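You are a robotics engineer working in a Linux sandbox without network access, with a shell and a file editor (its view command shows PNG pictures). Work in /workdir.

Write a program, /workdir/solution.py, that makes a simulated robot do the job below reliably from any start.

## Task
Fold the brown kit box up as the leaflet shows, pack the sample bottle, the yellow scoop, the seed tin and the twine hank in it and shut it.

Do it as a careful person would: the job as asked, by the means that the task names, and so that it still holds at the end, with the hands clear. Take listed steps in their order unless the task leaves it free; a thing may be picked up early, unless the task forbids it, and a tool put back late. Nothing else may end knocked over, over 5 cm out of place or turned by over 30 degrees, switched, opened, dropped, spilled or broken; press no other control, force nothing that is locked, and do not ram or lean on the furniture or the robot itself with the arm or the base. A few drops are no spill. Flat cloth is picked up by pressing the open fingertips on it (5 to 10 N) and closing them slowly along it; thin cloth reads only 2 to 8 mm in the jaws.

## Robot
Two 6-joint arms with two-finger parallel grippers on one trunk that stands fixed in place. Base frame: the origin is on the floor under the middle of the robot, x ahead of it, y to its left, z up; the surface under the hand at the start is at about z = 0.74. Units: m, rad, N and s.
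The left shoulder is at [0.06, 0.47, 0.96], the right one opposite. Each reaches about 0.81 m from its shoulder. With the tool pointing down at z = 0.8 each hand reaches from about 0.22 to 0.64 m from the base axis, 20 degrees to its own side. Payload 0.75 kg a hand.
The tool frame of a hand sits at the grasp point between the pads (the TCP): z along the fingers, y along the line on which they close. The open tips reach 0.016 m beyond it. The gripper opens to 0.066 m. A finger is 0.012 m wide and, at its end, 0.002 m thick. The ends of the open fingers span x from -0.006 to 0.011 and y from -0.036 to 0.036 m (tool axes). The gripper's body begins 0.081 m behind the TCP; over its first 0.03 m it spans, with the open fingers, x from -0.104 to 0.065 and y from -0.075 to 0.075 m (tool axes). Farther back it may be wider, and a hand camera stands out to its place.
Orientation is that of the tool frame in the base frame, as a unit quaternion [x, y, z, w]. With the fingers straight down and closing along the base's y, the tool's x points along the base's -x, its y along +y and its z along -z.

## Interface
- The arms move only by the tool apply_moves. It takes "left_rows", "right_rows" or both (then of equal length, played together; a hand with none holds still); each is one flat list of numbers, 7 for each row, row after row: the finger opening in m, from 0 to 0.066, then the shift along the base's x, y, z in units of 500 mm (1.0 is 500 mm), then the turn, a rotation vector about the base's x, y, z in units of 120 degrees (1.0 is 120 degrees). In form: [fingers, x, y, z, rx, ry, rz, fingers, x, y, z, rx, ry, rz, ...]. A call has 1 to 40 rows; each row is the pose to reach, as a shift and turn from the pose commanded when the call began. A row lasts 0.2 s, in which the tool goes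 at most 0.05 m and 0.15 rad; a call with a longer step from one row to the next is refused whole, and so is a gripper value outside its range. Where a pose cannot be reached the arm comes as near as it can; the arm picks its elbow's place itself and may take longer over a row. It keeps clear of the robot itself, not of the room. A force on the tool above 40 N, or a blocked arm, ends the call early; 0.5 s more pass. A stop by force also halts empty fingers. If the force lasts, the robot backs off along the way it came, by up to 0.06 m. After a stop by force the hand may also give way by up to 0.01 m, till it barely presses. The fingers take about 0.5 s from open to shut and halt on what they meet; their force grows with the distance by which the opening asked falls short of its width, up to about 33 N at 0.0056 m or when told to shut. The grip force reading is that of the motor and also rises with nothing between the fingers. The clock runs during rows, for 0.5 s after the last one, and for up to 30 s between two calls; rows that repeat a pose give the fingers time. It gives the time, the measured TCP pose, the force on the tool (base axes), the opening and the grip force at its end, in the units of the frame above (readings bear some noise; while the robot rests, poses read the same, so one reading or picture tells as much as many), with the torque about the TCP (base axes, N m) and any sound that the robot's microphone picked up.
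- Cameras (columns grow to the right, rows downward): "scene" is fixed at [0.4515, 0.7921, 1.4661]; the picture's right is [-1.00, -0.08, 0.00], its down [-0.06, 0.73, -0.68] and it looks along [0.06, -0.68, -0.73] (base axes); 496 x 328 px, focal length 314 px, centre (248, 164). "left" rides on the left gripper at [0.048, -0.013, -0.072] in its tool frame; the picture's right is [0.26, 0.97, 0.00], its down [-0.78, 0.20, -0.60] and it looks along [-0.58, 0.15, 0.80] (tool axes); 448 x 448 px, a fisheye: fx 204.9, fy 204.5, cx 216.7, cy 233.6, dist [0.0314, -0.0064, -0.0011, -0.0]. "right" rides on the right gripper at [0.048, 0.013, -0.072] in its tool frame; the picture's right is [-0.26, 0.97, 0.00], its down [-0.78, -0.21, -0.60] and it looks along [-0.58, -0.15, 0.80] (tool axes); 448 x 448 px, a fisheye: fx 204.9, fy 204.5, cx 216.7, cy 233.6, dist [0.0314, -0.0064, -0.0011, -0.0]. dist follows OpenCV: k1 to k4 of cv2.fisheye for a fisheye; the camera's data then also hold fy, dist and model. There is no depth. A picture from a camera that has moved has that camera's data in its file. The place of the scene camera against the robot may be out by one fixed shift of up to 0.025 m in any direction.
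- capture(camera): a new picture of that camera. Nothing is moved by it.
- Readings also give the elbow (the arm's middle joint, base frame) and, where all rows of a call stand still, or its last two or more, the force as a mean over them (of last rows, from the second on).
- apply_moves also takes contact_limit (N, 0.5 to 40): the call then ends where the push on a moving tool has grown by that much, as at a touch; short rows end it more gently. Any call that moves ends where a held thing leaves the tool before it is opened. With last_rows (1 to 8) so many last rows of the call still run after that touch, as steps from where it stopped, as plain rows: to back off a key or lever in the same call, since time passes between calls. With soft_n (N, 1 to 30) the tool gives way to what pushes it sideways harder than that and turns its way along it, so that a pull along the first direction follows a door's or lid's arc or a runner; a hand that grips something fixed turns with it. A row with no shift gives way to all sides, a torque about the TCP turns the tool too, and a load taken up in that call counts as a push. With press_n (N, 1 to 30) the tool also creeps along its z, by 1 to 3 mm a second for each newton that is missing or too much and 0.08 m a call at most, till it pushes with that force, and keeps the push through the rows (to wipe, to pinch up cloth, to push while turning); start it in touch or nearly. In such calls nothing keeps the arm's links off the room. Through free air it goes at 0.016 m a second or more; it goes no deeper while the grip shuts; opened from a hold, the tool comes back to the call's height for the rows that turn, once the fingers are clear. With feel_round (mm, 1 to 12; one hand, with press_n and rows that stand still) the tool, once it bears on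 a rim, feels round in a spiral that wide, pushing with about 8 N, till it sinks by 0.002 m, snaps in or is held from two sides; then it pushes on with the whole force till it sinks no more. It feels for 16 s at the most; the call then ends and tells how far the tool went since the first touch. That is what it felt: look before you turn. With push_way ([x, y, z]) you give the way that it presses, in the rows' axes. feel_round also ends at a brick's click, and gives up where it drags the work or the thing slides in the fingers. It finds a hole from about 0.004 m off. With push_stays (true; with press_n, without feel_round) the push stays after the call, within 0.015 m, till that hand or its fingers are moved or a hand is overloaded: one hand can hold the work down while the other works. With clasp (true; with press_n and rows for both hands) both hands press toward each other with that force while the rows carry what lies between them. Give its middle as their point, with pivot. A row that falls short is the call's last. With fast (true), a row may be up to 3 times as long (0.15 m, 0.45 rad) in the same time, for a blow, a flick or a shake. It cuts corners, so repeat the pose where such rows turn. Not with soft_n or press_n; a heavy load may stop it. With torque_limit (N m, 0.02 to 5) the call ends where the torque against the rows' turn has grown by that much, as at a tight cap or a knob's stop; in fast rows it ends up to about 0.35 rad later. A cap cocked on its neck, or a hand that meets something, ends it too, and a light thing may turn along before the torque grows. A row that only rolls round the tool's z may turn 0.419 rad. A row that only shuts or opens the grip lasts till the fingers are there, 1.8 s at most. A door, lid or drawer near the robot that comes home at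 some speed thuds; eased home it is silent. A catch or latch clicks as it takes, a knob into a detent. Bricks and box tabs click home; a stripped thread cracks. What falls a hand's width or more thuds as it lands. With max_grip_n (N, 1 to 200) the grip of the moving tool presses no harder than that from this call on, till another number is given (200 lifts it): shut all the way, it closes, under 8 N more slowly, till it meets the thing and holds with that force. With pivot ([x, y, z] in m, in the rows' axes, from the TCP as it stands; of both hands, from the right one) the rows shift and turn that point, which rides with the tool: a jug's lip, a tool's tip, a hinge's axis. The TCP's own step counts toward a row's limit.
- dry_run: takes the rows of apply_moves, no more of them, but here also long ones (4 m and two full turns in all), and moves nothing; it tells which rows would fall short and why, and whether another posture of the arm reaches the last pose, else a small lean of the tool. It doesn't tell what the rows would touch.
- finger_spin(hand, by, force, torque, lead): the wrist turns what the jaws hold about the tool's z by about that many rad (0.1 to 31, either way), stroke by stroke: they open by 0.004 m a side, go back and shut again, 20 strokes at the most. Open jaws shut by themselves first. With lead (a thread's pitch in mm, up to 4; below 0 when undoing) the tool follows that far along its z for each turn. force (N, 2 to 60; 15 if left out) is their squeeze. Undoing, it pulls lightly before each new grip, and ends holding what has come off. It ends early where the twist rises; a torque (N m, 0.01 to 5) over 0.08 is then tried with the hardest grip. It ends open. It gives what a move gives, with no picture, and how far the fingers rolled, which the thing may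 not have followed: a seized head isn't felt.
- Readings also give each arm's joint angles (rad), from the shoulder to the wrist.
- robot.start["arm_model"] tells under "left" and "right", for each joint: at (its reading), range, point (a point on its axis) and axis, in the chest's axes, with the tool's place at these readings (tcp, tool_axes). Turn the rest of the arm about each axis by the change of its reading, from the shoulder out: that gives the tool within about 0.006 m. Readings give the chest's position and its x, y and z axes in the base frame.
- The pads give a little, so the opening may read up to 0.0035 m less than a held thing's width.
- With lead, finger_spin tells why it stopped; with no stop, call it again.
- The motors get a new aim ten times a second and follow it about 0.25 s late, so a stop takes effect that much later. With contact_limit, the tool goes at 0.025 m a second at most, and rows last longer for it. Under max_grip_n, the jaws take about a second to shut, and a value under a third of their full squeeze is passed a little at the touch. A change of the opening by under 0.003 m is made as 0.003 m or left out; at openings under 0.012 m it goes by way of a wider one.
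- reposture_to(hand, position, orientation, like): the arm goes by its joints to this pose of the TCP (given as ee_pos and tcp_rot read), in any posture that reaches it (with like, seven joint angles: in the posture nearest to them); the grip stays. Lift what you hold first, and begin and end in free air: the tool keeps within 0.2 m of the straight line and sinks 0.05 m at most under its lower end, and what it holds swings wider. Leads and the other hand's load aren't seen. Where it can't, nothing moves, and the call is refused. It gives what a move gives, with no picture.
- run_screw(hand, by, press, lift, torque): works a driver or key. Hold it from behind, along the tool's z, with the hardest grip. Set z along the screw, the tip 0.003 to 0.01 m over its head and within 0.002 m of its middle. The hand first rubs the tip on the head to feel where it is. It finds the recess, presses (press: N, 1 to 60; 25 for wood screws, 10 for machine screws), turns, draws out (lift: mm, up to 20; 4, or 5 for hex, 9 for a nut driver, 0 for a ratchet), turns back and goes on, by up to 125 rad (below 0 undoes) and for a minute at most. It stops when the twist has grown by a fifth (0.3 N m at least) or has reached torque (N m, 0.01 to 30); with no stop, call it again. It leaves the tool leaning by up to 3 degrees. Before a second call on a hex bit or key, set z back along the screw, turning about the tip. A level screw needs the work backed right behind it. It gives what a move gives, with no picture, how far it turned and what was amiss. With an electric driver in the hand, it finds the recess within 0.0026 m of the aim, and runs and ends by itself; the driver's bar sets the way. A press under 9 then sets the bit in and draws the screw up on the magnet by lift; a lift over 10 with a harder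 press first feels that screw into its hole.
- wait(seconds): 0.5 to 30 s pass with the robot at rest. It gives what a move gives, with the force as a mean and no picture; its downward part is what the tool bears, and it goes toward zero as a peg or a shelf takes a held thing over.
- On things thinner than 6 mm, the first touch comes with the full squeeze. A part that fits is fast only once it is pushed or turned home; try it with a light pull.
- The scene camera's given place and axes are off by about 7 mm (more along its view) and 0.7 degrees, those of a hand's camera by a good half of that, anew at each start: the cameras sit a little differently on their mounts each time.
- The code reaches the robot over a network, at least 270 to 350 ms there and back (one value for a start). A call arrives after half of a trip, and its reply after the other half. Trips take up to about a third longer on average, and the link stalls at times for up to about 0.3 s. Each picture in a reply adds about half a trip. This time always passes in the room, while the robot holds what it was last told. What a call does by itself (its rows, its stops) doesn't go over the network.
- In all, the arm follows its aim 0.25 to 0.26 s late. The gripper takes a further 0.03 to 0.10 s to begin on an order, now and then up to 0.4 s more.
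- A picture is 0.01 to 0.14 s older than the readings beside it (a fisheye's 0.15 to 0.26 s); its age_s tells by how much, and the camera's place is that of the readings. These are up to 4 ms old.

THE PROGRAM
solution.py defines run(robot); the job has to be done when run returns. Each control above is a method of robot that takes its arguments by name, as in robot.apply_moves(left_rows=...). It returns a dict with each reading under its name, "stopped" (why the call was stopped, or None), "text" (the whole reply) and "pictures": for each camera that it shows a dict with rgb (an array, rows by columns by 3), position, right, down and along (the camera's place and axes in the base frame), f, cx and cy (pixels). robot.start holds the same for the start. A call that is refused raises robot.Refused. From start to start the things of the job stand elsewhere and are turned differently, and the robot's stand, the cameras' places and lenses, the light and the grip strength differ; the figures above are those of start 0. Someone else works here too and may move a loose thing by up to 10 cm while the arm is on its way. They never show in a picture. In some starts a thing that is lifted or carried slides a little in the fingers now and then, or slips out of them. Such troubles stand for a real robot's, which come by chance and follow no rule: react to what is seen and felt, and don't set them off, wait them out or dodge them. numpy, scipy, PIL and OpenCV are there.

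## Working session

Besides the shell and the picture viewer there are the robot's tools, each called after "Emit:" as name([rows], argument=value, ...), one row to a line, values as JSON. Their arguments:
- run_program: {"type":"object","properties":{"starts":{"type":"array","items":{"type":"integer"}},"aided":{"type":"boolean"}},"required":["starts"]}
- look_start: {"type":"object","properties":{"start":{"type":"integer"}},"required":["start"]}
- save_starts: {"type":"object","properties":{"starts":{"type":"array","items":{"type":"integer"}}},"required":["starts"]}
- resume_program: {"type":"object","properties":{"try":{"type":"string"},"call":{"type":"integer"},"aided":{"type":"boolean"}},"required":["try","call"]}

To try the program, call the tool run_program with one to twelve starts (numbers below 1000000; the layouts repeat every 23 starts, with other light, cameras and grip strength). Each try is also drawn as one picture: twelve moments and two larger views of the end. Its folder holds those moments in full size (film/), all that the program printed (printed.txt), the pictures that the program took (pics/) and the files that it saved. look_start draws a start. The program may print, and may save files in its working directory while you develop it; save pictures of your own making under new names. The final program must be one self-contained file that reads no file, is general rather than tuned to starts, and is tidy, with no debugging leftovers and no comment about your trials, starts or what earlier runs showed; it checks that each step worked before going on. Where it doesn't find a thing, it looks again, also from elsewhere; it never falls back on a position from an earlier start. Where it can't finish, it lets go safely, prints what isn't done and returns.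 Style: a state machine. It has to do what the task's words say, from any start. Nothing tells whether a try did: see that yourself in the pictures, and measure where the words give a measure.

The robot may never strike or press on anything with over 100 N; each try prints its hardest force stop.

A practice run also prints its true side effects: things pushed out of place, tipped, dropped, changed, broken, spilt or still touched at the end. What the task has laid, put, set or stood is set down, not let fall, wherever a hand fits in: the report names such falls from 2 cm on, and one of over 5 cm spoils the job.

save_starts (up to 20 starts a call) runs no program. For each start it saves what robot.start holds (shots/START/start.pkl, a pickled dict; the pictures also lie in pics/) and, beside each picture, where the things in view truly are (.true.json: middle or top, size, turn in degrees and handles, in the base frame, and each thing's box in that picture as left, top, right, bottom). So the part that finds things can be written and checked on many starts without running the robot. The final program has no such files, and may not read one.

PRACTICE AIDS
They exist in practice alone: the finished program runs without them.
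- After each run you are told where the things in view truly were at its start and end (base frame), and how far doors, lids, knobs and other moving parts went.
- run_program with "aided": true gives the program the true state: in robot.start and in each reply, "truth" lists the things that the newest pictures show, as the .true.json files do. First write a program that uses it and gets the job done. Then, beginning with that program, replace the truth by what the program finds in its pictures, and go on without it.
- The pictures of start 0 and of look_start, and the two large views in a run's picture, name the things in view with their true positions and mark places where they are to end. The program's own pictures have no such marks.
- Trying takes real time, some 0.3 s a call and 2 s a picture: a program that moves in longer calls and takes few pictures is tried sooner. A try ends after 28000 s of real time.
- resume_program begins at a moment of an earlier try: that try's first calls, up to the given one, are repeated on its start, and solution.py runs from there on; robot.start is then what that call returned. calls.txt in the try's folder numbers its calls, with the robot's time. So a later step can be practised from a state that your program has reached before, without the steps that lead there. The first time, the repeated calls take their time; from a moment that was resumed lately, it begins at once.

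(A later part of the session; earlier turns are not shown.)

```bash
            if abs(turn) < 6 and abs(box.centre - to) < 14:
                return
            self.let_go()
            turns = turn, turn - math.copysign(360, turn)
            stages = [(to, t) for t in turns] + [(complex(x, y), t / 2) for t in turns
                                                 for x in (440, 400, 480) for y in (360, 320, 400)]
            plan = next(filter(None, (self.plan_carry(centre, box.yaw + t) for centre, t in stages)), None)
            if plan is None:
                break
            self.carry(*plan)
        raise Trouble('the box cannot be brought into place')

    def station(self, centre, yaw, spot):
        """The free place nearest to a given one at which the right hand reaches a spot of the box."""
        x, y, turn = (a.ravel() for a in np.meshgrid(np.arange(-60, 61, 10), np.arange(-20, 91, 5), np.arange(-15, 16, 5)))
        centres, yaws = centre + x + 1j * y, yaw + turn
        reach = abs(centres + spin(yaws) * complex(*spot[:2]) - complex(*self.right.shoulder[:2]))
        cost = np.hypot(x, y) + 2 * abs(turn) + 4 * (reach - 712).clip(0) + 1e3 * ~self.has_room(centres, yaws)
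        return centres[cost.argmin()], yaws[cost.argmin()]
EOF
cat > src/d_fold.py <<'EOF'


# ------------------------------------------------------------------------------------------------ folding
SIDES, WINGS = ('right side', 'left side'), ('right wing', 'left wing')
FRONT_EARS, BACK_EARS = ('right front ear', 'left front ear'), ('right back ear', 'left back ear')

# A fold's crease and length; the squeeze and the inward push for the first lift and for later; the angle to bend it
# to, the angle that it should keep, and how far from the crease the fingertip presses at most.
Fold = namedtuple('Fold', 'hinge out length squeeze inward end keep far')
FOLDS = {'inner': Fold((0, -109.5), (0, -1), 46.5, (12, 6), (7, 3), 102, 42, 20),
         'front': Fold((0, -66.5), (0, -1), 46, (16, 15), (9, 6), 88, 35, 26),
         'flap': Fold((30, 232.5), (0, 1), 35, (17, 13), (9, 6), 92, 36, 40),
         **{n: Fold(PANELS[n].hinge, PANELS[n].out, 43.5, (12, 11), (4, 5), 140, 62, 26) for n in SIDES},
         **{n: Fold(PANELS[n].hinge, PANELS[n].out, 34.2, (12, 11), (4, 5), 164, 85, 38) for n in WINGS}}


def bend(box, name):
    """A fold's angle; the inner wall's counts with that of the narrow wall top on which it hangs."""
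    return box[name] + (box['top'] if name == 'inner' else 0)


def kept(angle):
    """The angle that a crease springs back to."""
    return max(0, 0.58 * angle - 6.5)


def stepped(openings, last):
    """The jaws only make steps of over 3 mm, so an opening is kept till the next differs by that much."""
    out = []
    for opening in openings:
        last = opening if abs(opening - last) > 3.1 else last
        out.append(last)
    return out


def pinch_reach(cut):
    return [cut.aim((-u, z), tilt, gap) for u, z, tilt, gap in
            ((18, 60, 0, 66), (18, 3, -3, 66), (18, 3, 18, 58), (22, 3, 34, 48), (45, 3, 50, 28))]


def ease(cell, centres, yaws, name):
    """How well the left arm works at a fold, for boxes at these places: up to 1, and under 0 where it cannot."""
    fold, shoulder = FOLDS[name], complex(*cell.left.shoulder[:2])
    hinge, out = centres + spin(yaws) * complex(*fold.hinge), spin(yaws) * complex(*fold.out)
    edge, wrist, radius = hinge + out * (fold.length + 4), hinge - out * 170, abs(hinge - shoulder)
    across = np.degrees(abs(np.angle(out / (hinge - shoulder))))
    return np.min([(radius - 300) / 90, (560 - radius) / 70, (hinge.real - 310) / 20, (545 - hinge.imag) / 20,
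                   (across - 52) / 35, 0.3 + (165 - across) / 45, (edge.real - 305) / 15, (545 - edge.imag) / 15,
                   (575 - abs(wrist - shoulder)) / 70, (abs(wrist - shoulder) - 240) / 50, (wrist.real - 270) / 30,
                   (660 - wrist.real) / 30, np.ones_like(radius)], 0)


def arrange(cell, names):
    """Moves the box, if need be, to where one of these folds can be worked well, and tells which."""
    box = cell.box
    has_wall = max(box[side] for side in SIDES) > 60

    def workable(name, centre, yaw):
        cuts = (Section(*FOLDS[name][:2], facing, centre, yaw) for facing in (1, -1))
        return max(cell.left.margin(pinch_reach(cut)) for cut in cuts) > 0.1

    x, y, turn = (a.ravel() for a in np.meshgrid(np.arange(330, 570, 10), np.arange(160, 530, 10),
                                                 np.arange(-175, 176, 5) if has_wall else 0))
    centres, yaws = np.r_[box.centre, x + 1j * y], box.yaw + np.r_[0, turn]
    eases = np.array([ease(cell, centres, yaws, name) for name in names])
    merit = eases.max(0) + 0.3 * (eases.min(0) > 0.6) - abs(yaws - box.yaw) / 600 - abs(centres - box.centre) / 1000
    merit[0] += 0.4
    order = np.argsort(-merit)[:9000]
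    order = order[(order == 0) | cell.has_room(centres[order], yaws[order])]
    for k in order[:600]:
        name = names[eases[:, k].argmax()]
        if not workable(name, centres[k], yaws[k]):
            continue
        if k and has_wall:
            plan = cell.plan_carry(centres[k], yaws[k])
            if plan is None:
                continue
            cell.carry(*plan)
        elif k:
            cell.drag(centres[k])
        return name
    raise Trouble('no place where the fold can be reached')


class Pinch:
    """Folds a panel up with the left hand: one fingertip presses on the card inside the crease, the other finger
    bites the panel's edge, and the hand rolls about the first."""
    Row = namedtuple('Row', 'angle tilt gap')
    levels = {}  # for each fold, the tilt at which the outer fingertip just skims the table

    def __init__(self, cell, name):
        self.cell, self.hand, self.box, self.name, self.fold = cell, cell.left, cell.box, name, FOLDS[name]
        self.cut = cell.section(*self.fold[:2], pinch_reach)
        self.depth, self.tilt, self.rows = 0, self.levels.setdefault(name, -3.0), []

    @property
    def angle(self):
        return bend(self.box, self.name)

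    def outline(self, angle):
        """The panel's outer face; the front wall's includes the wall top."""
        links = [(43, angle), (7, angle + self.box['top'])] if self.name == 'front' else [(self.fold.length, angle)]
        joint, points = np.array([0, 1.5]), []
        for length, a in links:
            points += [joint + heading(a) * s + heading(a - 90) * 1.5 for s in np.linspace(0, length, int(length) + 2)]
            joint = joint + heading(a) * length
        return np.array(points)

    def room(self, far):
        return min(OPEN - 2.7 - self.outline(min(self.angle, 90))[:, 0].max(), far)

    def row(self, angle, tilt):
        face = self.outline(angle) + [self.depth, -3]
        touched = face @ heading(tilt + 90) > -0.3
        touched[-1] = True
        return self.Row(angle, tilt, (face @ heading(tilt))[touched].max())

    def lean(self, angle, bite):
        """The tilt at which the panel's edge lies so far up the outer finger."""
        edge = self.outline(min(angle, 110))[-1] + [self.depth, -3]
        tilt = bearing(edge) - math.degrees(math.asin(min(bite / np.linalg.norm(edge), 1))) + max(0, angle - 110) * 0.6
        return min(tilt, 50, max(12, bearing(self.outline(angle)[-10] + [self.depth, -3])) if angle > 100 else 50)

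    def aim(self, tilt, gap, z=3, **how):
        return self.cut.aim((-self.depth, z), tilt, gap, **how)

    def hover(self, far):
        def above():
            self.cut.follow(self.box)
            self.depth, height = self.room(far), max(40, self.outline(self.angle)[-1, 1] + 18)
            if self.name == 'front':
                edge = wall_point(self.box['front'], self.box['top'], self.box['inner'], 42)
                self.depth, height = min(self.depth, 58 - max(edge[0], 0)), max(edge[1] + 25, 70)
            return self.aim(self.levels[self.name], OPEN, height)

        self.cell.approach(self.hand, above)
        way = [above(), self.aim(self.levels[self.name], OPEN, 9 + 21 * sin(self.angle) * (self.name == 'front'))]
        self.depth = self.room(far)
        self.hand.go(*way, self.aim(self.levels[self.name], OPEN, 8, rows=1 + 3 * (self.name == 'front')), speed=14)

    def land(self, far):
        self.cut.follow(self.box)
        self.depth, self.tilt = self.room(far), self.levels[self.name]
        self.hand.go(self.aim(self.tilt, OPEN, 8), self.aim(self.tilt, OPEN), self.aim(self.tilt, OPEN, down=14, rows=2),
                     Aim(rows=3), speed=8)
        self.cell.look(self.hand)
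        self.cut.follow(self.box)
        u, z = self.cut.tips(self.hand)[0]
        if abs(z - 3) > 6 or u > -5:
            raise Trouble('the fingertip missed the card')
        self.depth = -u
        self.anchor(OPEN, 21)

    def anchor(self, gap, press):
        """Takes the inner fingertip's place as the pivot, and trims the height by the force it presses with."""
        hand, cut = self.hand, self.cut
        planned = hand.aim.p + hand.aim.R @ (TIPS - [0, cut.facing * gap / 2, 0])
        excess = hand.reading('contact_force')[2] - press
        trim = np.clip((excess - np.clip(excess, -2, 2)) / 1.3, -4, 4)
        cut.origin = np.r_[(hand.fingertips()[::cut.facing][0] + cut.out * self.depth)[:2], planned[2] - 3 + trim]

    def bite(self):
        """Shuts on a panel that lies nearly flat, raising the outer fingertip off the table till the squeeze builds.
        Tells whether the bite is deep; if not, the tilt to begin with is changed."""
        flat, squeezes = self.angle < 2.5, []
        gap = self.depth + self.outline(max(self.angle, 0))[:, 0].max()
        grip = min(gap, OPEN - 2.5) + 0.3
        while len(squeezes) < 5:
            grip -= 3.1
            self.hand.go(self.aim(self.tilt, gap, grip=grip, down=14, inward=self.fold.inward[0]), HOLD)
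            squeezes.append(self.hand.squeeze)
            if squeezes[-1] > (9.5 if flat else 4):
                break
            self.tilt += 0.45 if squeezes[-1] < 5 else 0.15
        crept = max(0, gap - self.hand.gap - 1 - squeezes[-1] / 15)
        self.depth -= crept
        self.cut.origin = self.cut.origin + self.cut.out * 0
        if flat and self.name != 'front' and (squeezes[0] > 5.5 or len(squeezes) == 5):
            self.levels[self.name] = np.clip(self.levels[self.name] - 1 if squeezes[0] > 5.5 else self.tilt - 1.1, -7, 1)
            return False
        return True

    def roll_up(self, start, angles, gentle):
        """Rolls through these angles, the jaws asked to shut further than the panel lets them."""
        fold, (first, bite, extra) = self.fold, start
        rows = [self.row(a, self.lean(a, bite + np.clip((a - 55) * 0.12, 0, max(0, 14 - bite)))
                         + extra * max(0, 1 - (a - first) / 70)) for a in angles]
        grips = stepped([min(row.gap - np.interp(row.angle, [65, 100], [11, 4]), self.hand.aim.grip) for row in rows],
                        self.hand.aim.grip)
        self.rows += rows
        later = int(gentle or angles[0] > 50)
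        aims = [self.aim(row.tilt, row.gap, grip=grip, down=np.interp(row.angle, [35, 60, 90], [14 - 3 * gentle, 10, 8]),
                         inward=np.interp(row.angle, [130, 160], [fold.inward[later], 1]))
                for row, grip in zip(rows, grips)]
        waits = [Aim(rows=3)] if len(self.rows) == len(rows) else []
        self.hand.go(aims[0], *waits, *aims[1:], *[HOLD] * int(angles[-1] >= fold.end), grip_n=fold.squeeze[later])
        self.anchor(rows[-1].gap, np.interp(angles[-1], [35, 60, 90], [21 - 4 * gentle, 17, 14]))

    def lift(self):
        """Bends the panel as far as its bite allows, and tells whether that was all the way."""
        first = max(0, self.angle)
        bite = self.outline(first)[-1, 1]
        start = first, bite, max(self.tilt - self.lean(first, bite), -20) if first < 60 else 0
        gentle = self.name == 'inner' and first > 8
        end = 42 if self.name == 'inner' and not gentle else self.fold.end
        angles, self.rows = [first - 2.5 * (first > 12)], []
        while angles[-1] < end:
            angles.append(min(end, angles[-1] + (2.5 if angles[-1] < min(first + 25, 50) else 4.5 if angles[-1] < 70 else 7)))
        stages = np.split(angles[1:], np.searchsorted(angles[1:], [a for a in (29, 56, 85, 115) if first + 8 < a < end - 12]))
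        for stage in stages:
            self.roll_up(start, stage, gentle)
            if 50 < stage[-1] <= 56:
                self.box.doubt(self.name, 0, 90)
                if self.cell.glance(self.hand) and self.angle < 36:
                    self.rows = []
                    return False
        return end == self.fold.end

    def lower(self):
        """Lets the panel back slowly, for one that snaps back loses its fold; then opens."""
        tilt, gap = self.cut.tilt(self.hand), self.hand.gap
        rows = [row for row in self.rows if not self.hand.unsure or row.tilt < tilt - 1]
        rest = kept(rows[-1].angle) if rows else 0
        rows = [row for row in rows[-2::-1] if row.angle > rest - 2]
        rows = [row for k, row in enumerate(rows) if row.angle > 70 or row.angle < rest + 8 or k % 2]
        grips = stepped([max(row.gap - 3, gap - 4) for row in rows], self.hand.aim.grip)
        way = [self.aim(row.tilt, row.gap, grip=grip, down=8, inward=np.clip((row.angle - rest) / 4, 0, 2))
               for row, grip in zip(rows, grips)]
        tilt, gap = rows[-1][1:] if rows else (tilt, gap)
        level = self.levels[self.name]
        self.hand.go(*way, self.aim(tilt, gap, grip=gap + 5, down=4, rows=2),
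                     self.aim(max(level, tilt - 8), min(OPEN, gap + 16), 6, rows=2),
                     self.aim(level, OPEN, 8, rows=2), *([HOLD] if rest < 30 else []), grip_n=FULL_GRIP)
        self.box.doubt(self.name, 0 if rest < 70 else 10, max(rest + 20, self.angle + 5))
        return rest

    def leave(self):
        height = max(62, self.outline(90)[-1, 1] + 18 + 42 * (self.name == 'front'))
        self.hand.go(self.aim(0, OPEN, height), HOLD)
        self.cell.look(self.hand)

    def fold_up(self):
        self.hover(self.fold.far)
        for _ in range(6):
            self.land(self.fold.far)
            if self.angle < 12 and not self.bite():
                gap = self.hand.gap
                self.hand.go(self.aim(self.tilt, gap, grip=gap + 3, rows=2), self.aim(self.tilt, gap, 9, grip=gap + 3),
                             self.aim(self.levels[self.name], OPEN, 9, rows=2))
                continue
            try:
                done = self.lift()
            except Stopped:
                done = True
            self.lower()
            if done or self.hand.unsure:
                break
            self.cell.look(self.hand)
        self.leave()

    def press_flat(self):
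        """Bends a side wall right over and presses it down, so that it springs back only as far as upright."""
        hand, cut, first = self.hand, self.cut, self.angle
        self.hover(50)
        self.land(50)
        self.rows = [self.row(a, min(self.tilt + (a - first + 3) * 0.9, 46)) for a in np.linspace(first - 3, 135, 12)]
        grips = stepped([row.gap - 1.5 for row in self.rows], OPEN)
        last, down = self.rows[-1], 15
        try:
            hand.go(*(self.aim(row.tilt, row.gap, grip=grip, down=10, inward=2) for row, grip in zip(self.rows, grips)), HOLD)
        except Stopped:
            self.lower()
            return self.leave()
        tip = cut.tips(hand)[1]
        lever = (tip - [0, 1.5]) @ heading(135)

        def pressing(angle, force, rows):
            point = tip + lever * (heading(angle) - heading(135))
            return cut.aim(point, np.interp(angle, [135, 142], [42, 16]), last.gap, OUTER, down=force,
                           inward=0.3 * force, rows=rows)

        try:
            for angle in (143, 148, 151, 152):
                hand.go(pressing(angle, down, 4), HOLD, turn=0.09)
                felt = np.linalg.norm(hand.reading('contact_force'))
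                if felt > 32 or cut.tips(hand)[1][1] < tip[1] + lever * (sin(155) - sin(135)):
                    break
                down += min(8, (35 - felt) * 0.8)
        except Stopped:
            pass
        hand.go(pressing(146, 10, 3), pressing(138, 6, 2), self.aim(last.tilt, last.gap, down=8, inward=2, rows=2), turn=0.09)
        self.rows.append(self.Row(152, 0, 0))
        self.lower()
        for ear in ('front ear', 'back ear'):
            self.box.doubt(self.name.replace('side', ear), -40, 5)
        self.leave()


def turn_ear(cell, name):
    """Takes an ear of an upright side by its faces and turns it well past square, so that it stays square."""
    hand, box = cell.left, cell.box
    sx, sy = np.sign(PANELS[name].hinge)
    first, side = box[name], box[PANELS[name].parent]

    def aim(angle, facing, grip, up=0, rows=1):
        along = np.array([-sx * sin(angle), sy * cos(angle), 0])
        lean = 38 / math.tan(math.radians(np.interp(angle, [min(first, 69), 70], [side, 89])))
        point = box.world(np.array([sx * (101.5 + lean), sy * 63.3, 29 + up]) + along * 35)
        return aim_at(point, tool_axes(facing * box.direction(along), -UP), grip=grip, rows=rows)

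    def farthest(facing):
        angles = np.arange(first, 164, 4)
        margins = [hand.margin([aim(a, facing, 0) for a in np.linspace(first, end, 5)]) for end in angles]
        return max([-99] + [a for a, margin in zip(angles, margins) if margin > 0.05])

    facing = max((1, -1), key=farthest)
    end = min(163, farthest(facing) + 2)
    if end < first + 20:
        raise Trouble('the ear is out of the wrist\'s reach')
    hand.travel(aim(first, facing, 26, 35), cell.headroom())
    cell.look(hand)
    first, rest = box[name], kept(end) + 3.5
    hand.go(aim(first, facing, 26, 35), aim(first, facing, 26), aim(first, facing, 0, rows=2), Aim(rows=3), speed=16, grip_n=12)
    if not 0.8 < hand.gap < 7:
        raise Trouble('the ear is not in the jaws')
    box.doubt(name, first, rest + 20)
    there, back = (np.linspace(a, b, int(abs(b - a) / 8) + 2) for a, b in ((first, end), (end, rest)))
    hand.go(*(aim(a, facing, 0) for a in there), HOLD, turn=0.14)
    hand.go(*(aim(a, facing, 0) for a in back), aim(rest, facing, 20, rows=3), aim(rest, facing, 20, 35), HOLD,
            turn=0.14, grip_n=FULL_GRIP)
    cell.look(hand)


def wall_point(front, top, inner, s):
    """A point on the inner wall's outer face, s from its crease, in the front wall's section."""
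    whole = front + top + inner
    return [0, 1.5] + heading(front) * 43 + heading(front + top) * 7 + heading(whole) * s + heading(whole - 90) * 1.5


class RollOver:
    """Stands the front wall up with the outer fingertip, sweeps the inner wall over the ears with the other, and
    brings its tabs home."""

    def __init__(self, cell):
        self.cell, self.hand, self.box = cell, cell.left, cell.box
        self.cut = cell.section((0, -66.5), (0, -1), lambda cut: [
            cut.aim(point, tilt, gap, OUTER) for point, tilt, gap in (((50, 95), 0, 66), ((3, 38), -60, 50), ((2, 5), 3, 10))])
        self.inward, self.down = 7, 2.5

    def aim(self, point, tilt, gap, bear=OUTER, more_in=0, more_down=0, **how):
        return self.cut.aim(point, tilt, gap, OUTER, inward=self.inward + more_in, down=self.down + more_down, bear=bear, **how)

    def trim(self, point, tilt, gap, bear=OUTER, folded=None):
        """Corrects the pushes by how the wall stands and by the fingertip's height."""
        tip = self.cut.tips(self.hand)[1]
        front = bearing(tip - [1.5, 1.5])
        self.box.doubt('front', 68, 98)
        if folded:
            self.box.doubt('inner', *folded)
        if self.cell.glance(self.hand):
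            front = self.box['front']
        self.inward += np.clip(0.45 * (87 - front), -3, 3)
        self.down += np.clip(0.6 * (tip[1] - point[1]), -4, 4)
        self.hand.go(self.aim(point, tilt, gap, bear))

    def sweep(self):
        hand, box, cut, aim = self.hand, self.box, self.cut, self.aim

        def outside(z):
            cut.follow(box)
            reach = [wall_point(box['front'], box['top'], box['inner'], s)[0] for s in (0, 40)]
            return cut.aim((max(43 * cos(box['front']) + 2, *reach) + 8, z), 0, OPEN, OUTER)

        self.cell.approach(hand, lambda: outside(100))
        low = 43 * sin(box['front']) - 7
        hand.go(outside(100), outside(low))
        touch = cut.aim((low / math.tan(math.radians(box['front'])) + 3, low), 0, OPEN, OUTER, inward=1)
        hand.go(touch, aim((3, 37), 0, OPEN, rows=8), speed=8)
        self.trim((3, 37), 0, OPEN)
        hand.go(aim((3, 38), -60, OPEN))
        self.trim((3, 38), -60, OPEN)
        hand.go(aim((3, 38), -60, 38, rows=3))
        self.inward, self.down = self.inward - 1, self.down + 4
        hand.go(aim((3, 37), -35, 38, more_down=-2), aim((2.2, 36), -16, 39, 0), speed=8)
        self.trim((2.2, 36), -16, 39, 0, (70, 140))
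        self.inward, self.down = self.inward - 2, self.down + 2
        hand.go(aim((2.2, 32), -6, 35, -0.4), aim((2.2, 26), 0, 29, -0.6, rows=3), speed=8)
        self.trim((2.2, 26), 0, 29, -0.6, (110, 175))
        hand.go(aim((2.2, 21), 2, 20, -0.6, -1, grip=17, rows=3), aim((2.2, 19), 3, 11, -0.4, -2, -1, grip=0, rows=4), HOLD,
                grip_n=FULL_GRIP)

    def squeeze_home(self):
        """The tabs stand on the base short of their slots: a squeeze at the wall's foot pushes them in."""
        def aim(z, tilt, gap, inward, down, bear=-0.4, **how):
            return self.cut.aim((2.2, z), tilt, gap, OUTER, inward=inward, down=down, bear=bear, **how)

        self.hand.go(aim(self.cut.tips(self.hand)[1][1], 2, 27, 3, 2, rows=4), aim(3, 2, 27, 3, 12, rows=4), HOLD)
        self.hand.go(aim(3, 3, 27, 2, 5, rows=2), aim(3, 3, 18, -3, 3, grip=13, rows=3),
                     aim(3, 4, 10, -6, 3, INNER, grip=0, rows=4), HOLD)

    def seat(self):
        """The tabs hang over their slots: one fingertip holds the inner wall while the other presses on the ridge."""
        hand, cut, clicks = self.hand, self.cut, self.cell.clicks
        u, z = cut.tips(hand)[0]

        def aim(way, swing, rise, lean, gap=OPEN, outward=8, down=1, back=0, up=0, rows=1):
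            level = cos(swing) * cut.out + sin(swing) * way * cut.along
            normal = sin(swing) * cut.out - cos(swing) * way * cut.along
            jaws, square = cos(rise) * level + sin(rise) * UP, sin(rise) * level - cos(rise) * UP
            x = cos(lean) * normal - sin(lean) * square
            low = cut.origin + (u - back) * cut.out + (z + up) * UP - 5.1 * way * cut.along
            high, R = low + gap * jaws - 5.1 * x, tool_axes(-way * x, cos(lean) * square + sin(lean) * normal)
            p, hold, press = high - jaws * gap / 2 - R @ TIPS, (outward + down / 6) * cut.out, -down * (UP + cut.out / 6)
            return Aim(p, R, gap, rows, np.r_[hold + press, cross(low - p, hold) + cross(high - p, press)])

        over, on = (math.degrees(math.asin((height - z) / OPEN)) for height in (58, 49))
        swing = [(0, 0, 0), (0, 20, 0), (10, over - 3, 2), (30, over, 7), (50, over, 12), (66, over, 16), (76, over, 19)]
        way = max((1, -1), key=lambda way: hand.margin([aim(way, *angles) for angles in swing + [(84, 30, 19)]]))
        hand.go(aim(way, 0, 0, 0, 9, rows=2), aim(way, 0, 0, 0, rows=8), HOLD)
        hand.go(*(aim(way, *angles) for angles in swing[1:]), HOLD)
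        turn = 76 + np.clip((cut.tips(hand)[1][0] + 3.5) / 0.9, -12, 12)
        hand.go(aim(way, turn, over, 19), HOLD)
        try:
            for down in (8, 20, 30):
                if self.cell.clicks == clicks:
                    hand.go(aim(way, turn, on, 19, down=down, up=-down / 12, rows=3), HOLD)
        except Stopped:
            pass
        hand.go(aim(way, turn, on + 2, 19, outward=2, down=0, rows=4), aim(way, turn, over, 19, OPEN, 0, 0, 25, rows=3),
                aim(way, turn, 20, 0, OPEN, 0, 0, 25, 60), HOLD)

    def roll(self):
        hand, box, clicks = self.hand, self.box, self.cell.clicks
        try:
            self.sweep()
            if hand.gap > 13:
                self.squeeze_home()
            elif self.cell.clicks == clicks:
                self.seat()
            if hand.gap < 40:
                p, R = hand.pose()
                hand.go(Aim(p, R, 30, 4), Aim(p + UP * 20, R, 50, 3))
        finally:
            box.doubts = {}
            box.doubt('inner', 45, 185)
            box.doubt('front', 30, 95)
            box.loosen([0, 1, 5], [5, 5, 2])
        hand.travel(self.cut.aim((-15, 110), 0, OPEN, MIDDLE), self.cell.headroom())
        self.cell.look(hand)


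def press_ridge(cell):
    """Presses on the rolled front wall till its tabs click."""
    hand, box, clicks = cell.left, cell.box, cell.clicks
    cut = cell.section((0, -63), (1, 0), lambda cut: [cut.aim((0, 46), 0, OPEN, MIDDLE)])

    def on(z, **how):
        cut.follow(box)
        return cut.aim((0, z), 0, OPEN, MIDDLE, **how)

    cell.approach(hand, lambda: on(85))
    hand.go(on(60), on(47, down=4), speed=10)
    try:
        for down in (12, 20, 27):
            if cell.clicks == clicks:
                hand.go(on(46, down=down, rows=2), HOLD)
    except Stopped:
        pass
    box.doubt('inner', 150, 185)
    hand.go(on(48, rows=3), on(90), HOLD)
    cell.look(hand)
EOF
python3 - <<'EOF'
s=open('/workdir/src/d_fold.py').read()
s=s.replace("        self.cut.origin = self.cut.origin + self.cut.out * 0\n","")
open('/workdir/src/d_fold.py','w').write(s)
EOF
cat > src/f_goods.py <<'EOF'


class Board:
    def __init__(self, centre, yaw):
        self.centre, self.yaw = centre, yaw

    def clearance(self, points):
        local = (points - self.centre) / spin(self.yaw)
        return np.maximum(abs(local.real) - 125, abs(local.imag) - 95)
EOF
cat > src/g_job.py <<'EOF'


# ------------------------------------------------------------------------------------------------ the job
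FLAP_SPOT, RIDGE_SPOT = (0, 250, 3), (30, -63, 46)  # where the right hand holds the box


class Job:
    """A state machine. Each state looks whether its step is done; if so it names the next state, else it works at the
    step once more and names itself. After trouble the hands are freed, the box is found again and the state goes on."""
    PATIENCE = 14

    def __init__(self, robot):
        self.cell = Cell(robot)
        self.box = self.cell.box
        self.visits, self.tries = Counter(), Counter()
        self.clicks_before_roll = 0

    def find_things(self):
        """find the blank and the goods board"""
        cell = self.cell
        cell.right.reposture(Aim(np.array([330, -310.0, 970]), DOWNWARD))
        cell.left.reposture(Aim(np.array([400, 260.0, 950]), about_z(-0.4) @ DOWNWARD))
        cell.look(cell.left, search=(170, 180, 14))
        cell.board = find_board(cell)
        return self.raise_sides

    def raise_sides(self):
        """fold both sides up"""
        box = self.box
        low = [name for name in SIDES if box[name] < (85 if self.tries[name] < 2 else 81) or not self.tries[name]]
        if not low:
            return self.turn_front_ears
        begun = [name for name in low if box[name] > 8]
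        name = arrange(self.cell, begun or low)
        if box[name] < FOLDS[name].keep:
            Pinch(self.cell, name).fold_up()
        else:
            Pinch(self.cell, name).press_flat()
            self.tries[name] += 1
        return self.raise_sides

    def hold_by_flap(self):
        if not self.cell.pin:
            self.cell.bring(*self.cell.station(440 + 345j, 156, FLAP_SPOT))
            self.cell.hold_down(FLAP_SPOT, 38)

    def turn_ears(self, ears):
        """Works on the first ear that is not in yet, and tells whether there was one."""
        out = [name for name in ears if self.box[name] < (79 if self.tries[name] < 3 else 70)]
        if out:
            self.hold_by_flap()
            self.tries[out[0]] += 1
            turn_ear(self.cell, out[0])
        return bool(out)

    def turn_front_ears(self):
        """fold the front ears in"""
        return self.turn_front_ears if self.turn_ears(FRONT_EARS) else self.raise_front

    def raise_front(self):
        """fold the front wall up"""
        if self.box['front'] >= FOLDS['front'].keep:
            return self.roll_over
        self.hold_by_flap()
        creased = bend(self.box, 'inner') >= FOLDS['inner'].keep or self.box['front'] > 10
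        Pinch(self.cell, 'front' if creased else 'inner').fold_up()
        return self.raise_front

    def roll_over(self):
        """roll the inner wall over the ears till its tabs click"""
        cell, box = self.cell, self.box
        if box['front'] > 75 and bend(box, 'inner') > 160:
            if cell.clicks > self.clicks_before_roll or self.tries['ridge'] > 2:
                return self.turn_back_ears
            self.tries['ridge'] += 1
            press_ridge(cell)
        elif box['front'] < FOLDS['front'].keep - 4:
            return self.raise_front
        else:
            self.hold_by_flap()
            self.clicks_before_roll = cell.clicks
            RollOver(cell).roll()
        return self.roll_over

    def turn_back_ears(self):
        """fold the back ears in"""
        return None

    def recover(self, trouble):
        cell = self.cell
        for _ in range(3):
            try:
                cell.rise(cell.left)
                if isinstance(trouble, Lost):
                    cell.let_go()
                return cell.survey()
            except Trouble as again:
                trouble = again

    def run(self):
        state = self.find_things
        while state:
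            self.visits[state.__name__] += 1
            if self.visits[state.__name__] > self.PATIENCE:
                print(f'Not done: could not {state.__doc__}, nor what follows it.')
                break
            try:
                state = state()
            except Trouble as trouble:
                self.recover(trouble)
        for arm in (self.cell.left, self.cell.right):
            try:
                self.cell.park(arm)
            except Trouble:
                print(f'The {arm.name} hand could not be parked.')


def run(robot):
    Job(robot).run()
EOF
cat > src/z_dev.py <<'EOF'


# ---- dev shim
import pickle,sys,time,traceback
np.set_printoptions(precision=1,suppress=True,linewidth=200)
_O=open('out.txt','w');_D=open('det.txt','w');LOG=[];TRUE={};SAID={};OPT={}
def det(*a,**k): print(*a,file=_D,flush=True,**k)
def log(*a): det(*a);print(*a,file=_O,flush=True)
TR={'front':'front wall','top':'wall top','inner':'inner wall','back':'back wall','lid':'lid','flap':'lid flap',**{n:n.replace('wing','lid wing') for n in PANELS if ' ' in n}}
def short(k): return ''.join(w[0] for w in k.split()) if ' ' in k else {'front':'F','top':'T','inner':'I','back':'B','lid':'L'}.get(k,k)
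def take(r):
    names=[t['name'] for t in r.get('truth') or []]
    for t in r.get('truth') or []: TRUE[t['name'].replace('brown kit box ','')]=t
    if 'brown kit box' not in names and 'brown kit box inside top' in names:
        t=TRUE['inside top'];y=np.radians(t['yaw']);TRUE['brown kit box']=dict(centre=[t['centre'][0]+0.0015*np.sin(y),t['centre'][1]-0.0015*np.cos(y),0],yaw=t['yaw'],tilt=t.get('tilt',0))
class Tap:
    def __init__(s,r): s.r=r;s.n=0;s.start=r.start;s.Refused=r.Refused;take(r.start)
    def __getattr__(s,k):
        def f(**a):
            s.n+=1;r=getattr(s.r,k)(**a);take(r);s.last=r
            for l in r['text'].split('\n'):
                if not l.startswith(('clock','left','right','chest','stops so')) and k!='capture': (det if 'held thing' in l else log)('  !',l[:90])
            return r
        return f
def who(): return next(f.name for f in traceback.extract_stack()[::-1] if f.name not in('who','go','move','_move','look','glance','_observe','observe','travel','approach','_w'))
_view=Cell.view
def _v(s,arm):
    v=_view(s,arm);v.rec=dict(cam=arm.name,pic=v.lens,last={k:x for k,x in s.reply.items() if k not in('pictures','truth','text')},truth=s.robot.last.get('truth'),tag=who(),mount=s.mounts[arm],n=s.robot.n);LOG.append(v.rec);return v
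Cell.view=_v
_obs=Box.observe
def truth(): return {k:TRUE[w]['now'] for k,w in TR.items() if w in TRUE}
def _observe(s,views,search,rocking=False):
    rec=views[0].rec;rec.update(tag=who(),x0=s.x.copy(),P0=s.P.copy(),doubts=dict(s.doubts),search=search,rocking=rocking,count=len(views),seen={a.name:p for a,p in s.seen_from.items()});t0=time.process_time();msg=''
    try: _obs(s,views,search,rocking)
    except Lost: msg='LOST';raise
    finally:
        rec['x']=s.x.copy();now=truth();b=TRUE.get('brown kit box');e=''
        if b:
            d=s.centre-complex(*b['centre'][:2])*1000;e=f"d{d.real:.0f},{d.imag:.0f},{wrap(s.yaw-b['yaw']):.0f} t{b['tilt']}"
        else: now={k:s[k] for k in TR}
        ch=[f'{short(k)}={a:.0f}'+(f'({s[k]-a:+.0f})' if abs(s[k]-a)>3.5 else '') for k,a in now.items() if abs(a-SAID.get(k,0))>2.5 or abs(s[k]-a)>6];SAID.update(now)
        det(f" #{len(LOG)-1} {rec['tag']} {msg} {s.centre.real:.0f},{s.centre.imag:.0f},{wrap(s.yaw):.0f} {e}",*ch,f'{time.process_time()-t0:.1f}s')
Box.observe=_observe
_mv=Rig.move
def _move(s,paths,**k):
    try: _mv(s,paths,**k)
    finally:
        for a in paths:
            if who() in OPT.get('quiet',()): continue
            tips=[s.box.local(p) for p in a.fingertips()];e=a.pose()[0]-a.aim.p
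            det(f"   c{s.robot.n} {who()} {a.name[0]}",*[','.join(f'{x:.0f}' for x in t) for t in tips],f"e{np.linalg.norm(e):.0f} F{np.linalg.norm(a.reading('contact_force')):.0f}/{a.reading('contact_force')[2]:.0f} g{a.gap:.1f}/{a.aim.grip:.0f}/{a.squeeze:.0f}")
Rig.move=_move
def wrapped(owner,name):
    f=getattr(owner,name) if owner else globals()[name]
    def _w(*a,**k):
        c=CELL[0];t0=c.reply['clock'];n0=c.robot.n;before=dict(SAID);msg=''
        try: return f(*a,**k)
        except Trouble as t: msg=f'TROUBLE {t}'[:60];raise
        finally:
            what=getattr(a[0],'name','') or ' '.join(x for x in a[1:] if isinstance(x,str))
            if name in('fold_up','press_flat'): r=a[0].cut.origin-c.left.shoulder;what+=f' psi{abs(wrap(bearing(r)-bearing(a[0].cut.out))):.0f} r{np.hypot(*r[:2]):.0f}'
            log(f"{name} {what} c{n0} t{t0:.0f}+{c.reply['clock']-t0:.0f}",*[f'{short(k)}={x:.0f}'+(f'({c.box[k]-x:+.0f})' if abs(c.box[k]-x)>3.5 else '') for k,x in SAID.items() if abs(x-before.get(k,0))>2.5],msg)
    setattr(owner,name,_w) if owner else globals().__setitem__(name,_w)
for o,n in ((Pinch,'fold_up'),(Pinch,'press_flat'),(None,'turn_ear'),(RollOver,'roll'),(None,'press_ridge'),(Cell,'carry'),(Cell,'drag'),(Cell,'hold_down'),(Cell,'survey')): wrapped(o,n)
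_rec=Job.recover
def _recover(s,t): det('RECOVER',t);_rec(s,t)
Job.recover=_recover
CELL=[]
if 'find_board' not in globals():
    def find_board(cell):
        cell.robot.capture(camera='scene');t=TRUE['goods board'];return Board(complex(*t['centre'][:2])*1000,t['yaw'])
def setup(job): pass
def run(robot):
    job=Job(Tap(robot));CELL.append(job.cell)
    try: setup(job);job.run()
    except Exception: log(traceback.format_exc()[-700:])
    log('end',f"t{job.cell.reply['clock']:.0f}",*[f'{short(k)}={x:.0f}' for k,x in SAID.items() if abs(x)>3])
    pickle.dump(LOG,open('log.pkl','wb'))
EOF
cat > mk.sh <<'EOF'
cd /workdir; cat src/[a-g]_*.py src/z_dev.py "$@" > solution.py
EOF
bash mk.sh; sed -n 36,102p dev/fake.py | cut -c1-260
```

```text
    def __init__(s,c=(0.44,0.35),yaw=156,sets={},mu=0.6,mut=0.75,M=1.3,grip=30,hands={},seed=0,film=0,k={},click=False):
        s.m=m=mujoco.MjModel.from_xml_string(fake_xml(mu,mut));s.d=d=mujoco.MjData(m);s.rng=np.random.default_rng(seed);s.gs=grip;s.cap=200;s.film=film;s.frames=[];s.next=0
        s.J=np.array([m.joint(n).id for n in NAMES[1:]]);s.Q=m.jnt_qposadr[s.J];s.V=m.jnt_dofadr[s.J];s.M0=np.array([CLEN[n.rstrip('LR')]*M/1000*k.get(n,1) for n in NAMES[1:]])
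        s.rest=np.array([sets.get(n,sets.get(n.rstrip('LR'),0.)) for n in NAMES[1:]],float);d.qpos[s.Q]=np.radians(s.rest+[sets.get(n.rstrip('LR')+'+',0) for n in NAMES[1:]]);m.dof_frictionloss[s.V]=0.07*s.M0
        d.qpos[:7]=[c[0],c[1],0.7415,math.cos(rad(yaw/2)),0,0,math.sin(rad(yaw/2))];s.A={};s.hard=0;s.stops=0;s.clicked=False;s.peak=s.rest.copy()
        for h in SH:
            p,R=hands.get(h,(np.array([0.38,0.25*-SG[h],0.95]),DOWN));q=ik(h,p,R);i=m.joint(h+'0');a=m.actuator(h+'0').id
            s.A[h]=dict(q=slice(i.qposadr[0],i.qposadr[0]+6),f=i.qposadr[0]+6,a=a,qc=q-sag(h,q),g=0.066);A=s.A[h];A['cmd']=fk(h,A['qc'])
            d.qpos[A['q']]=q;d.qpos[A['f']:A['f']+2]=0.033
        goal=s.rest.copy();k=IDX['front']-1
        if click:
            s.clicked=True
            for n in('front','top','inner'): d.qpos[s.Q[IDX[n]-1]]=math.pi/2
        elif goal[k]:
            d.qpos[s.Q[k]]=0
            for f in np.linspace(0,1,25): s.rest=goal.copy();s.rest[k]*=f;s.run(0.02)
        s.run(0.4);s.start=s.reply()
    def creases(s):
        th=np.degrees(s.d.qpos[s.Q]);s.peak=np.maximum(s.peak,th);s.rest=np.minimum(np.maximum(s.rest,np.minimum(0.58*th-6.5,th-11.2)),np.where(th<0,np.maximum(0.58*th+6.5,th+11.2),th+13))
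        span=np.where(th>s.rest,np.maximum((s.rest+6.5)/0.58-s.rest,11.2),np.maximum(((abs(s.rest)+6.5)/0.58-abs(s.rest))*np.where(s.rest<0,1,0.6),13))
        s.m.jnt_stiffness[s.J]=s.M0/np.radians(span);s.m.qpos_spring[s.Q]=np.radians(s.rest)
        if s.clicked:
            for n in('front','top','inner'): s.m.jnt_stiffness[s.J[IDX[n]-1]]=4;s.m.qpos_spring[s.Q[IDX[n]-1]]=math.pi/2
        else:
            t=s.tab()
            if max(abs(th[IDX[n]-1]-90) for n in('front','top','inner'))<6: s.clicked=True
    def tab(s):
        b,i=s.d.body('base'),s.d.body('inner');return b.xmat.reshape(3,3)[:,1:].T@(i.xpos+i.xmat.reshape(3,3)@[0,-.042,0]-b.xpos)*1000+[0,1.5]
    def wrench(s,h):
        A=s.A[h];q=s.d.qpos[A['q']];return np.linalg.solve(jac(h,q).T,-KJ*(s.d.ctrl[A['a']:A['a']+6]-q-0.1*s.d.qvel[A['q'].start-1:A['q'].stop-1])-bias(q))
    def run(s,T,to={},watch=False):
        n=max(1,round(T/0.02));d=s.d;st={h:s.A[h]['qc']+sag(h,s.A[h]['qc']) for h in SH};en={h:to[h]+sag(h,to[h]) if h in to else st[h] for h in SH}
        for i in range(1,n+1):
            for h,A in s.A.items():
                d.ctrl[A['a']:A['a']+6]=st[h]+(en[h]-st[h])*i/n;d.ctrl[A['a']+6:A['a']+8]=A['g']/2
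                F=min(s.gs,A.get('cap',200));s.m.actuator_forcerange[A['a']+6:A['a']+8]=[-F,33]
            for k in (0,1): s.creases();mujoco.mj_step(s.m,d,5)
            if s.film and d.time>=s.next: s.next=d.time+s.film;s.snap()
        for h in to: s.A[h]['qc']=to[h]
        return watch and max(np.linalg.norm(s.wrench(h)[:3]) for h in to)>40
    def angles(s): return dict(zip(NAMES[1:],np.degrees(s.d.qpos[s.Q])))
    def reply(s,stop=None):
        d=s.d;r=dict(clock=round(d.time,1),stopped=stop,text='stopped '+stop if stop else 'clock')
        for h,A in s.A.items():
            q=d.qpos[A['q']].copy();p,R=fk(h,q);w=s.wrench(h)
            r.update({h+'_ee_pos':p,h+'_joint angles':np.insert(q,2,0),h+'_contact_force':w[:3],h+'_moment':w[3:]+np.cross(0.1997*R[:,2],w[:3]),h+'_gripper_width':round(float(d.qpos[A['f']]*2),4),h+'_grasp_force':round(float(max(0,-d.actuator_force[A['a']+6]))
        R=d.body('base').xmat.reshape(3,3)
        r['truth']=[dict(name='brown kit box',centre=list(d.qpos[:3]),yaw=math.degrees(math.atan2(R[1,0],R[0,0])),tilt=round(math.degrees(math.acos(min(1,R[2,2])))))]+[dict(name=TRUTH[n],now=round(float(a),1)) for n,a in s.angles().items()]
        r['pictures']={c:None for c in('left','right','scene')};return r
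    def capture(s,camera): s.run(0.2);return s.reply()
    def wait(s,seconds): s.run(seconds);return s.reply()
    def reposture_to(s,hand,position,orientation,like=None):
        R=Rot.from_quat(orientation).as_matrix();q=ik(hand,position,R);s.run(1.5,{hand:q});s.A[hand]['cmd']=(np.array(position),R);s.run(0.5);return s.reply()
    def apply_moves(s,left_rows=None,right_rows=None,max_grip_n=None,**k):
        rows={h:np.reshape(x,(-1,7)) for h,x in (('left',left_rows),('right',right_rows)) if x is not None};base={h:s.A[h]['cmd'] for h in rows};stop=None
        for i in range(len(next(iter(rows.values())))):
            to={}
            for h,x in rows.items():
                A=s.A[h];A['cmd']=(base[h][0]+x[i,1:4]*0.5,mat(x[i,4:]*rad(120))@base[h][1]);q=ik(h,*A['cmd'],A['qc']);to[h]=A['qc'] if q is None else q
                if max_grip_n: A['cap']=max_grip_n
                dg=x[i,0]-A['g']
                if abs(dg)>=0.0015: A['g']+=np.sign(dg)*max(abs(dg),0.003)
            if s.run(0.2,to,True):
                stop=f'in row {i+1}: the force on the tool passed its limit';s.stops+=1;print('   STOP',s.contacts(),[s.wrench(h)[:3].round() for h in rows],s.d.qpos[s.A['left']['q']].round(2))
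                for h in rows: A=s.A[h];q=s.d.qpos[A['q']].copy();A['qc']=q-sag(h,q);A['cmd']=fk(h,A['qc'])
                break
        s.run(0.5);return s.reply(stop)
```

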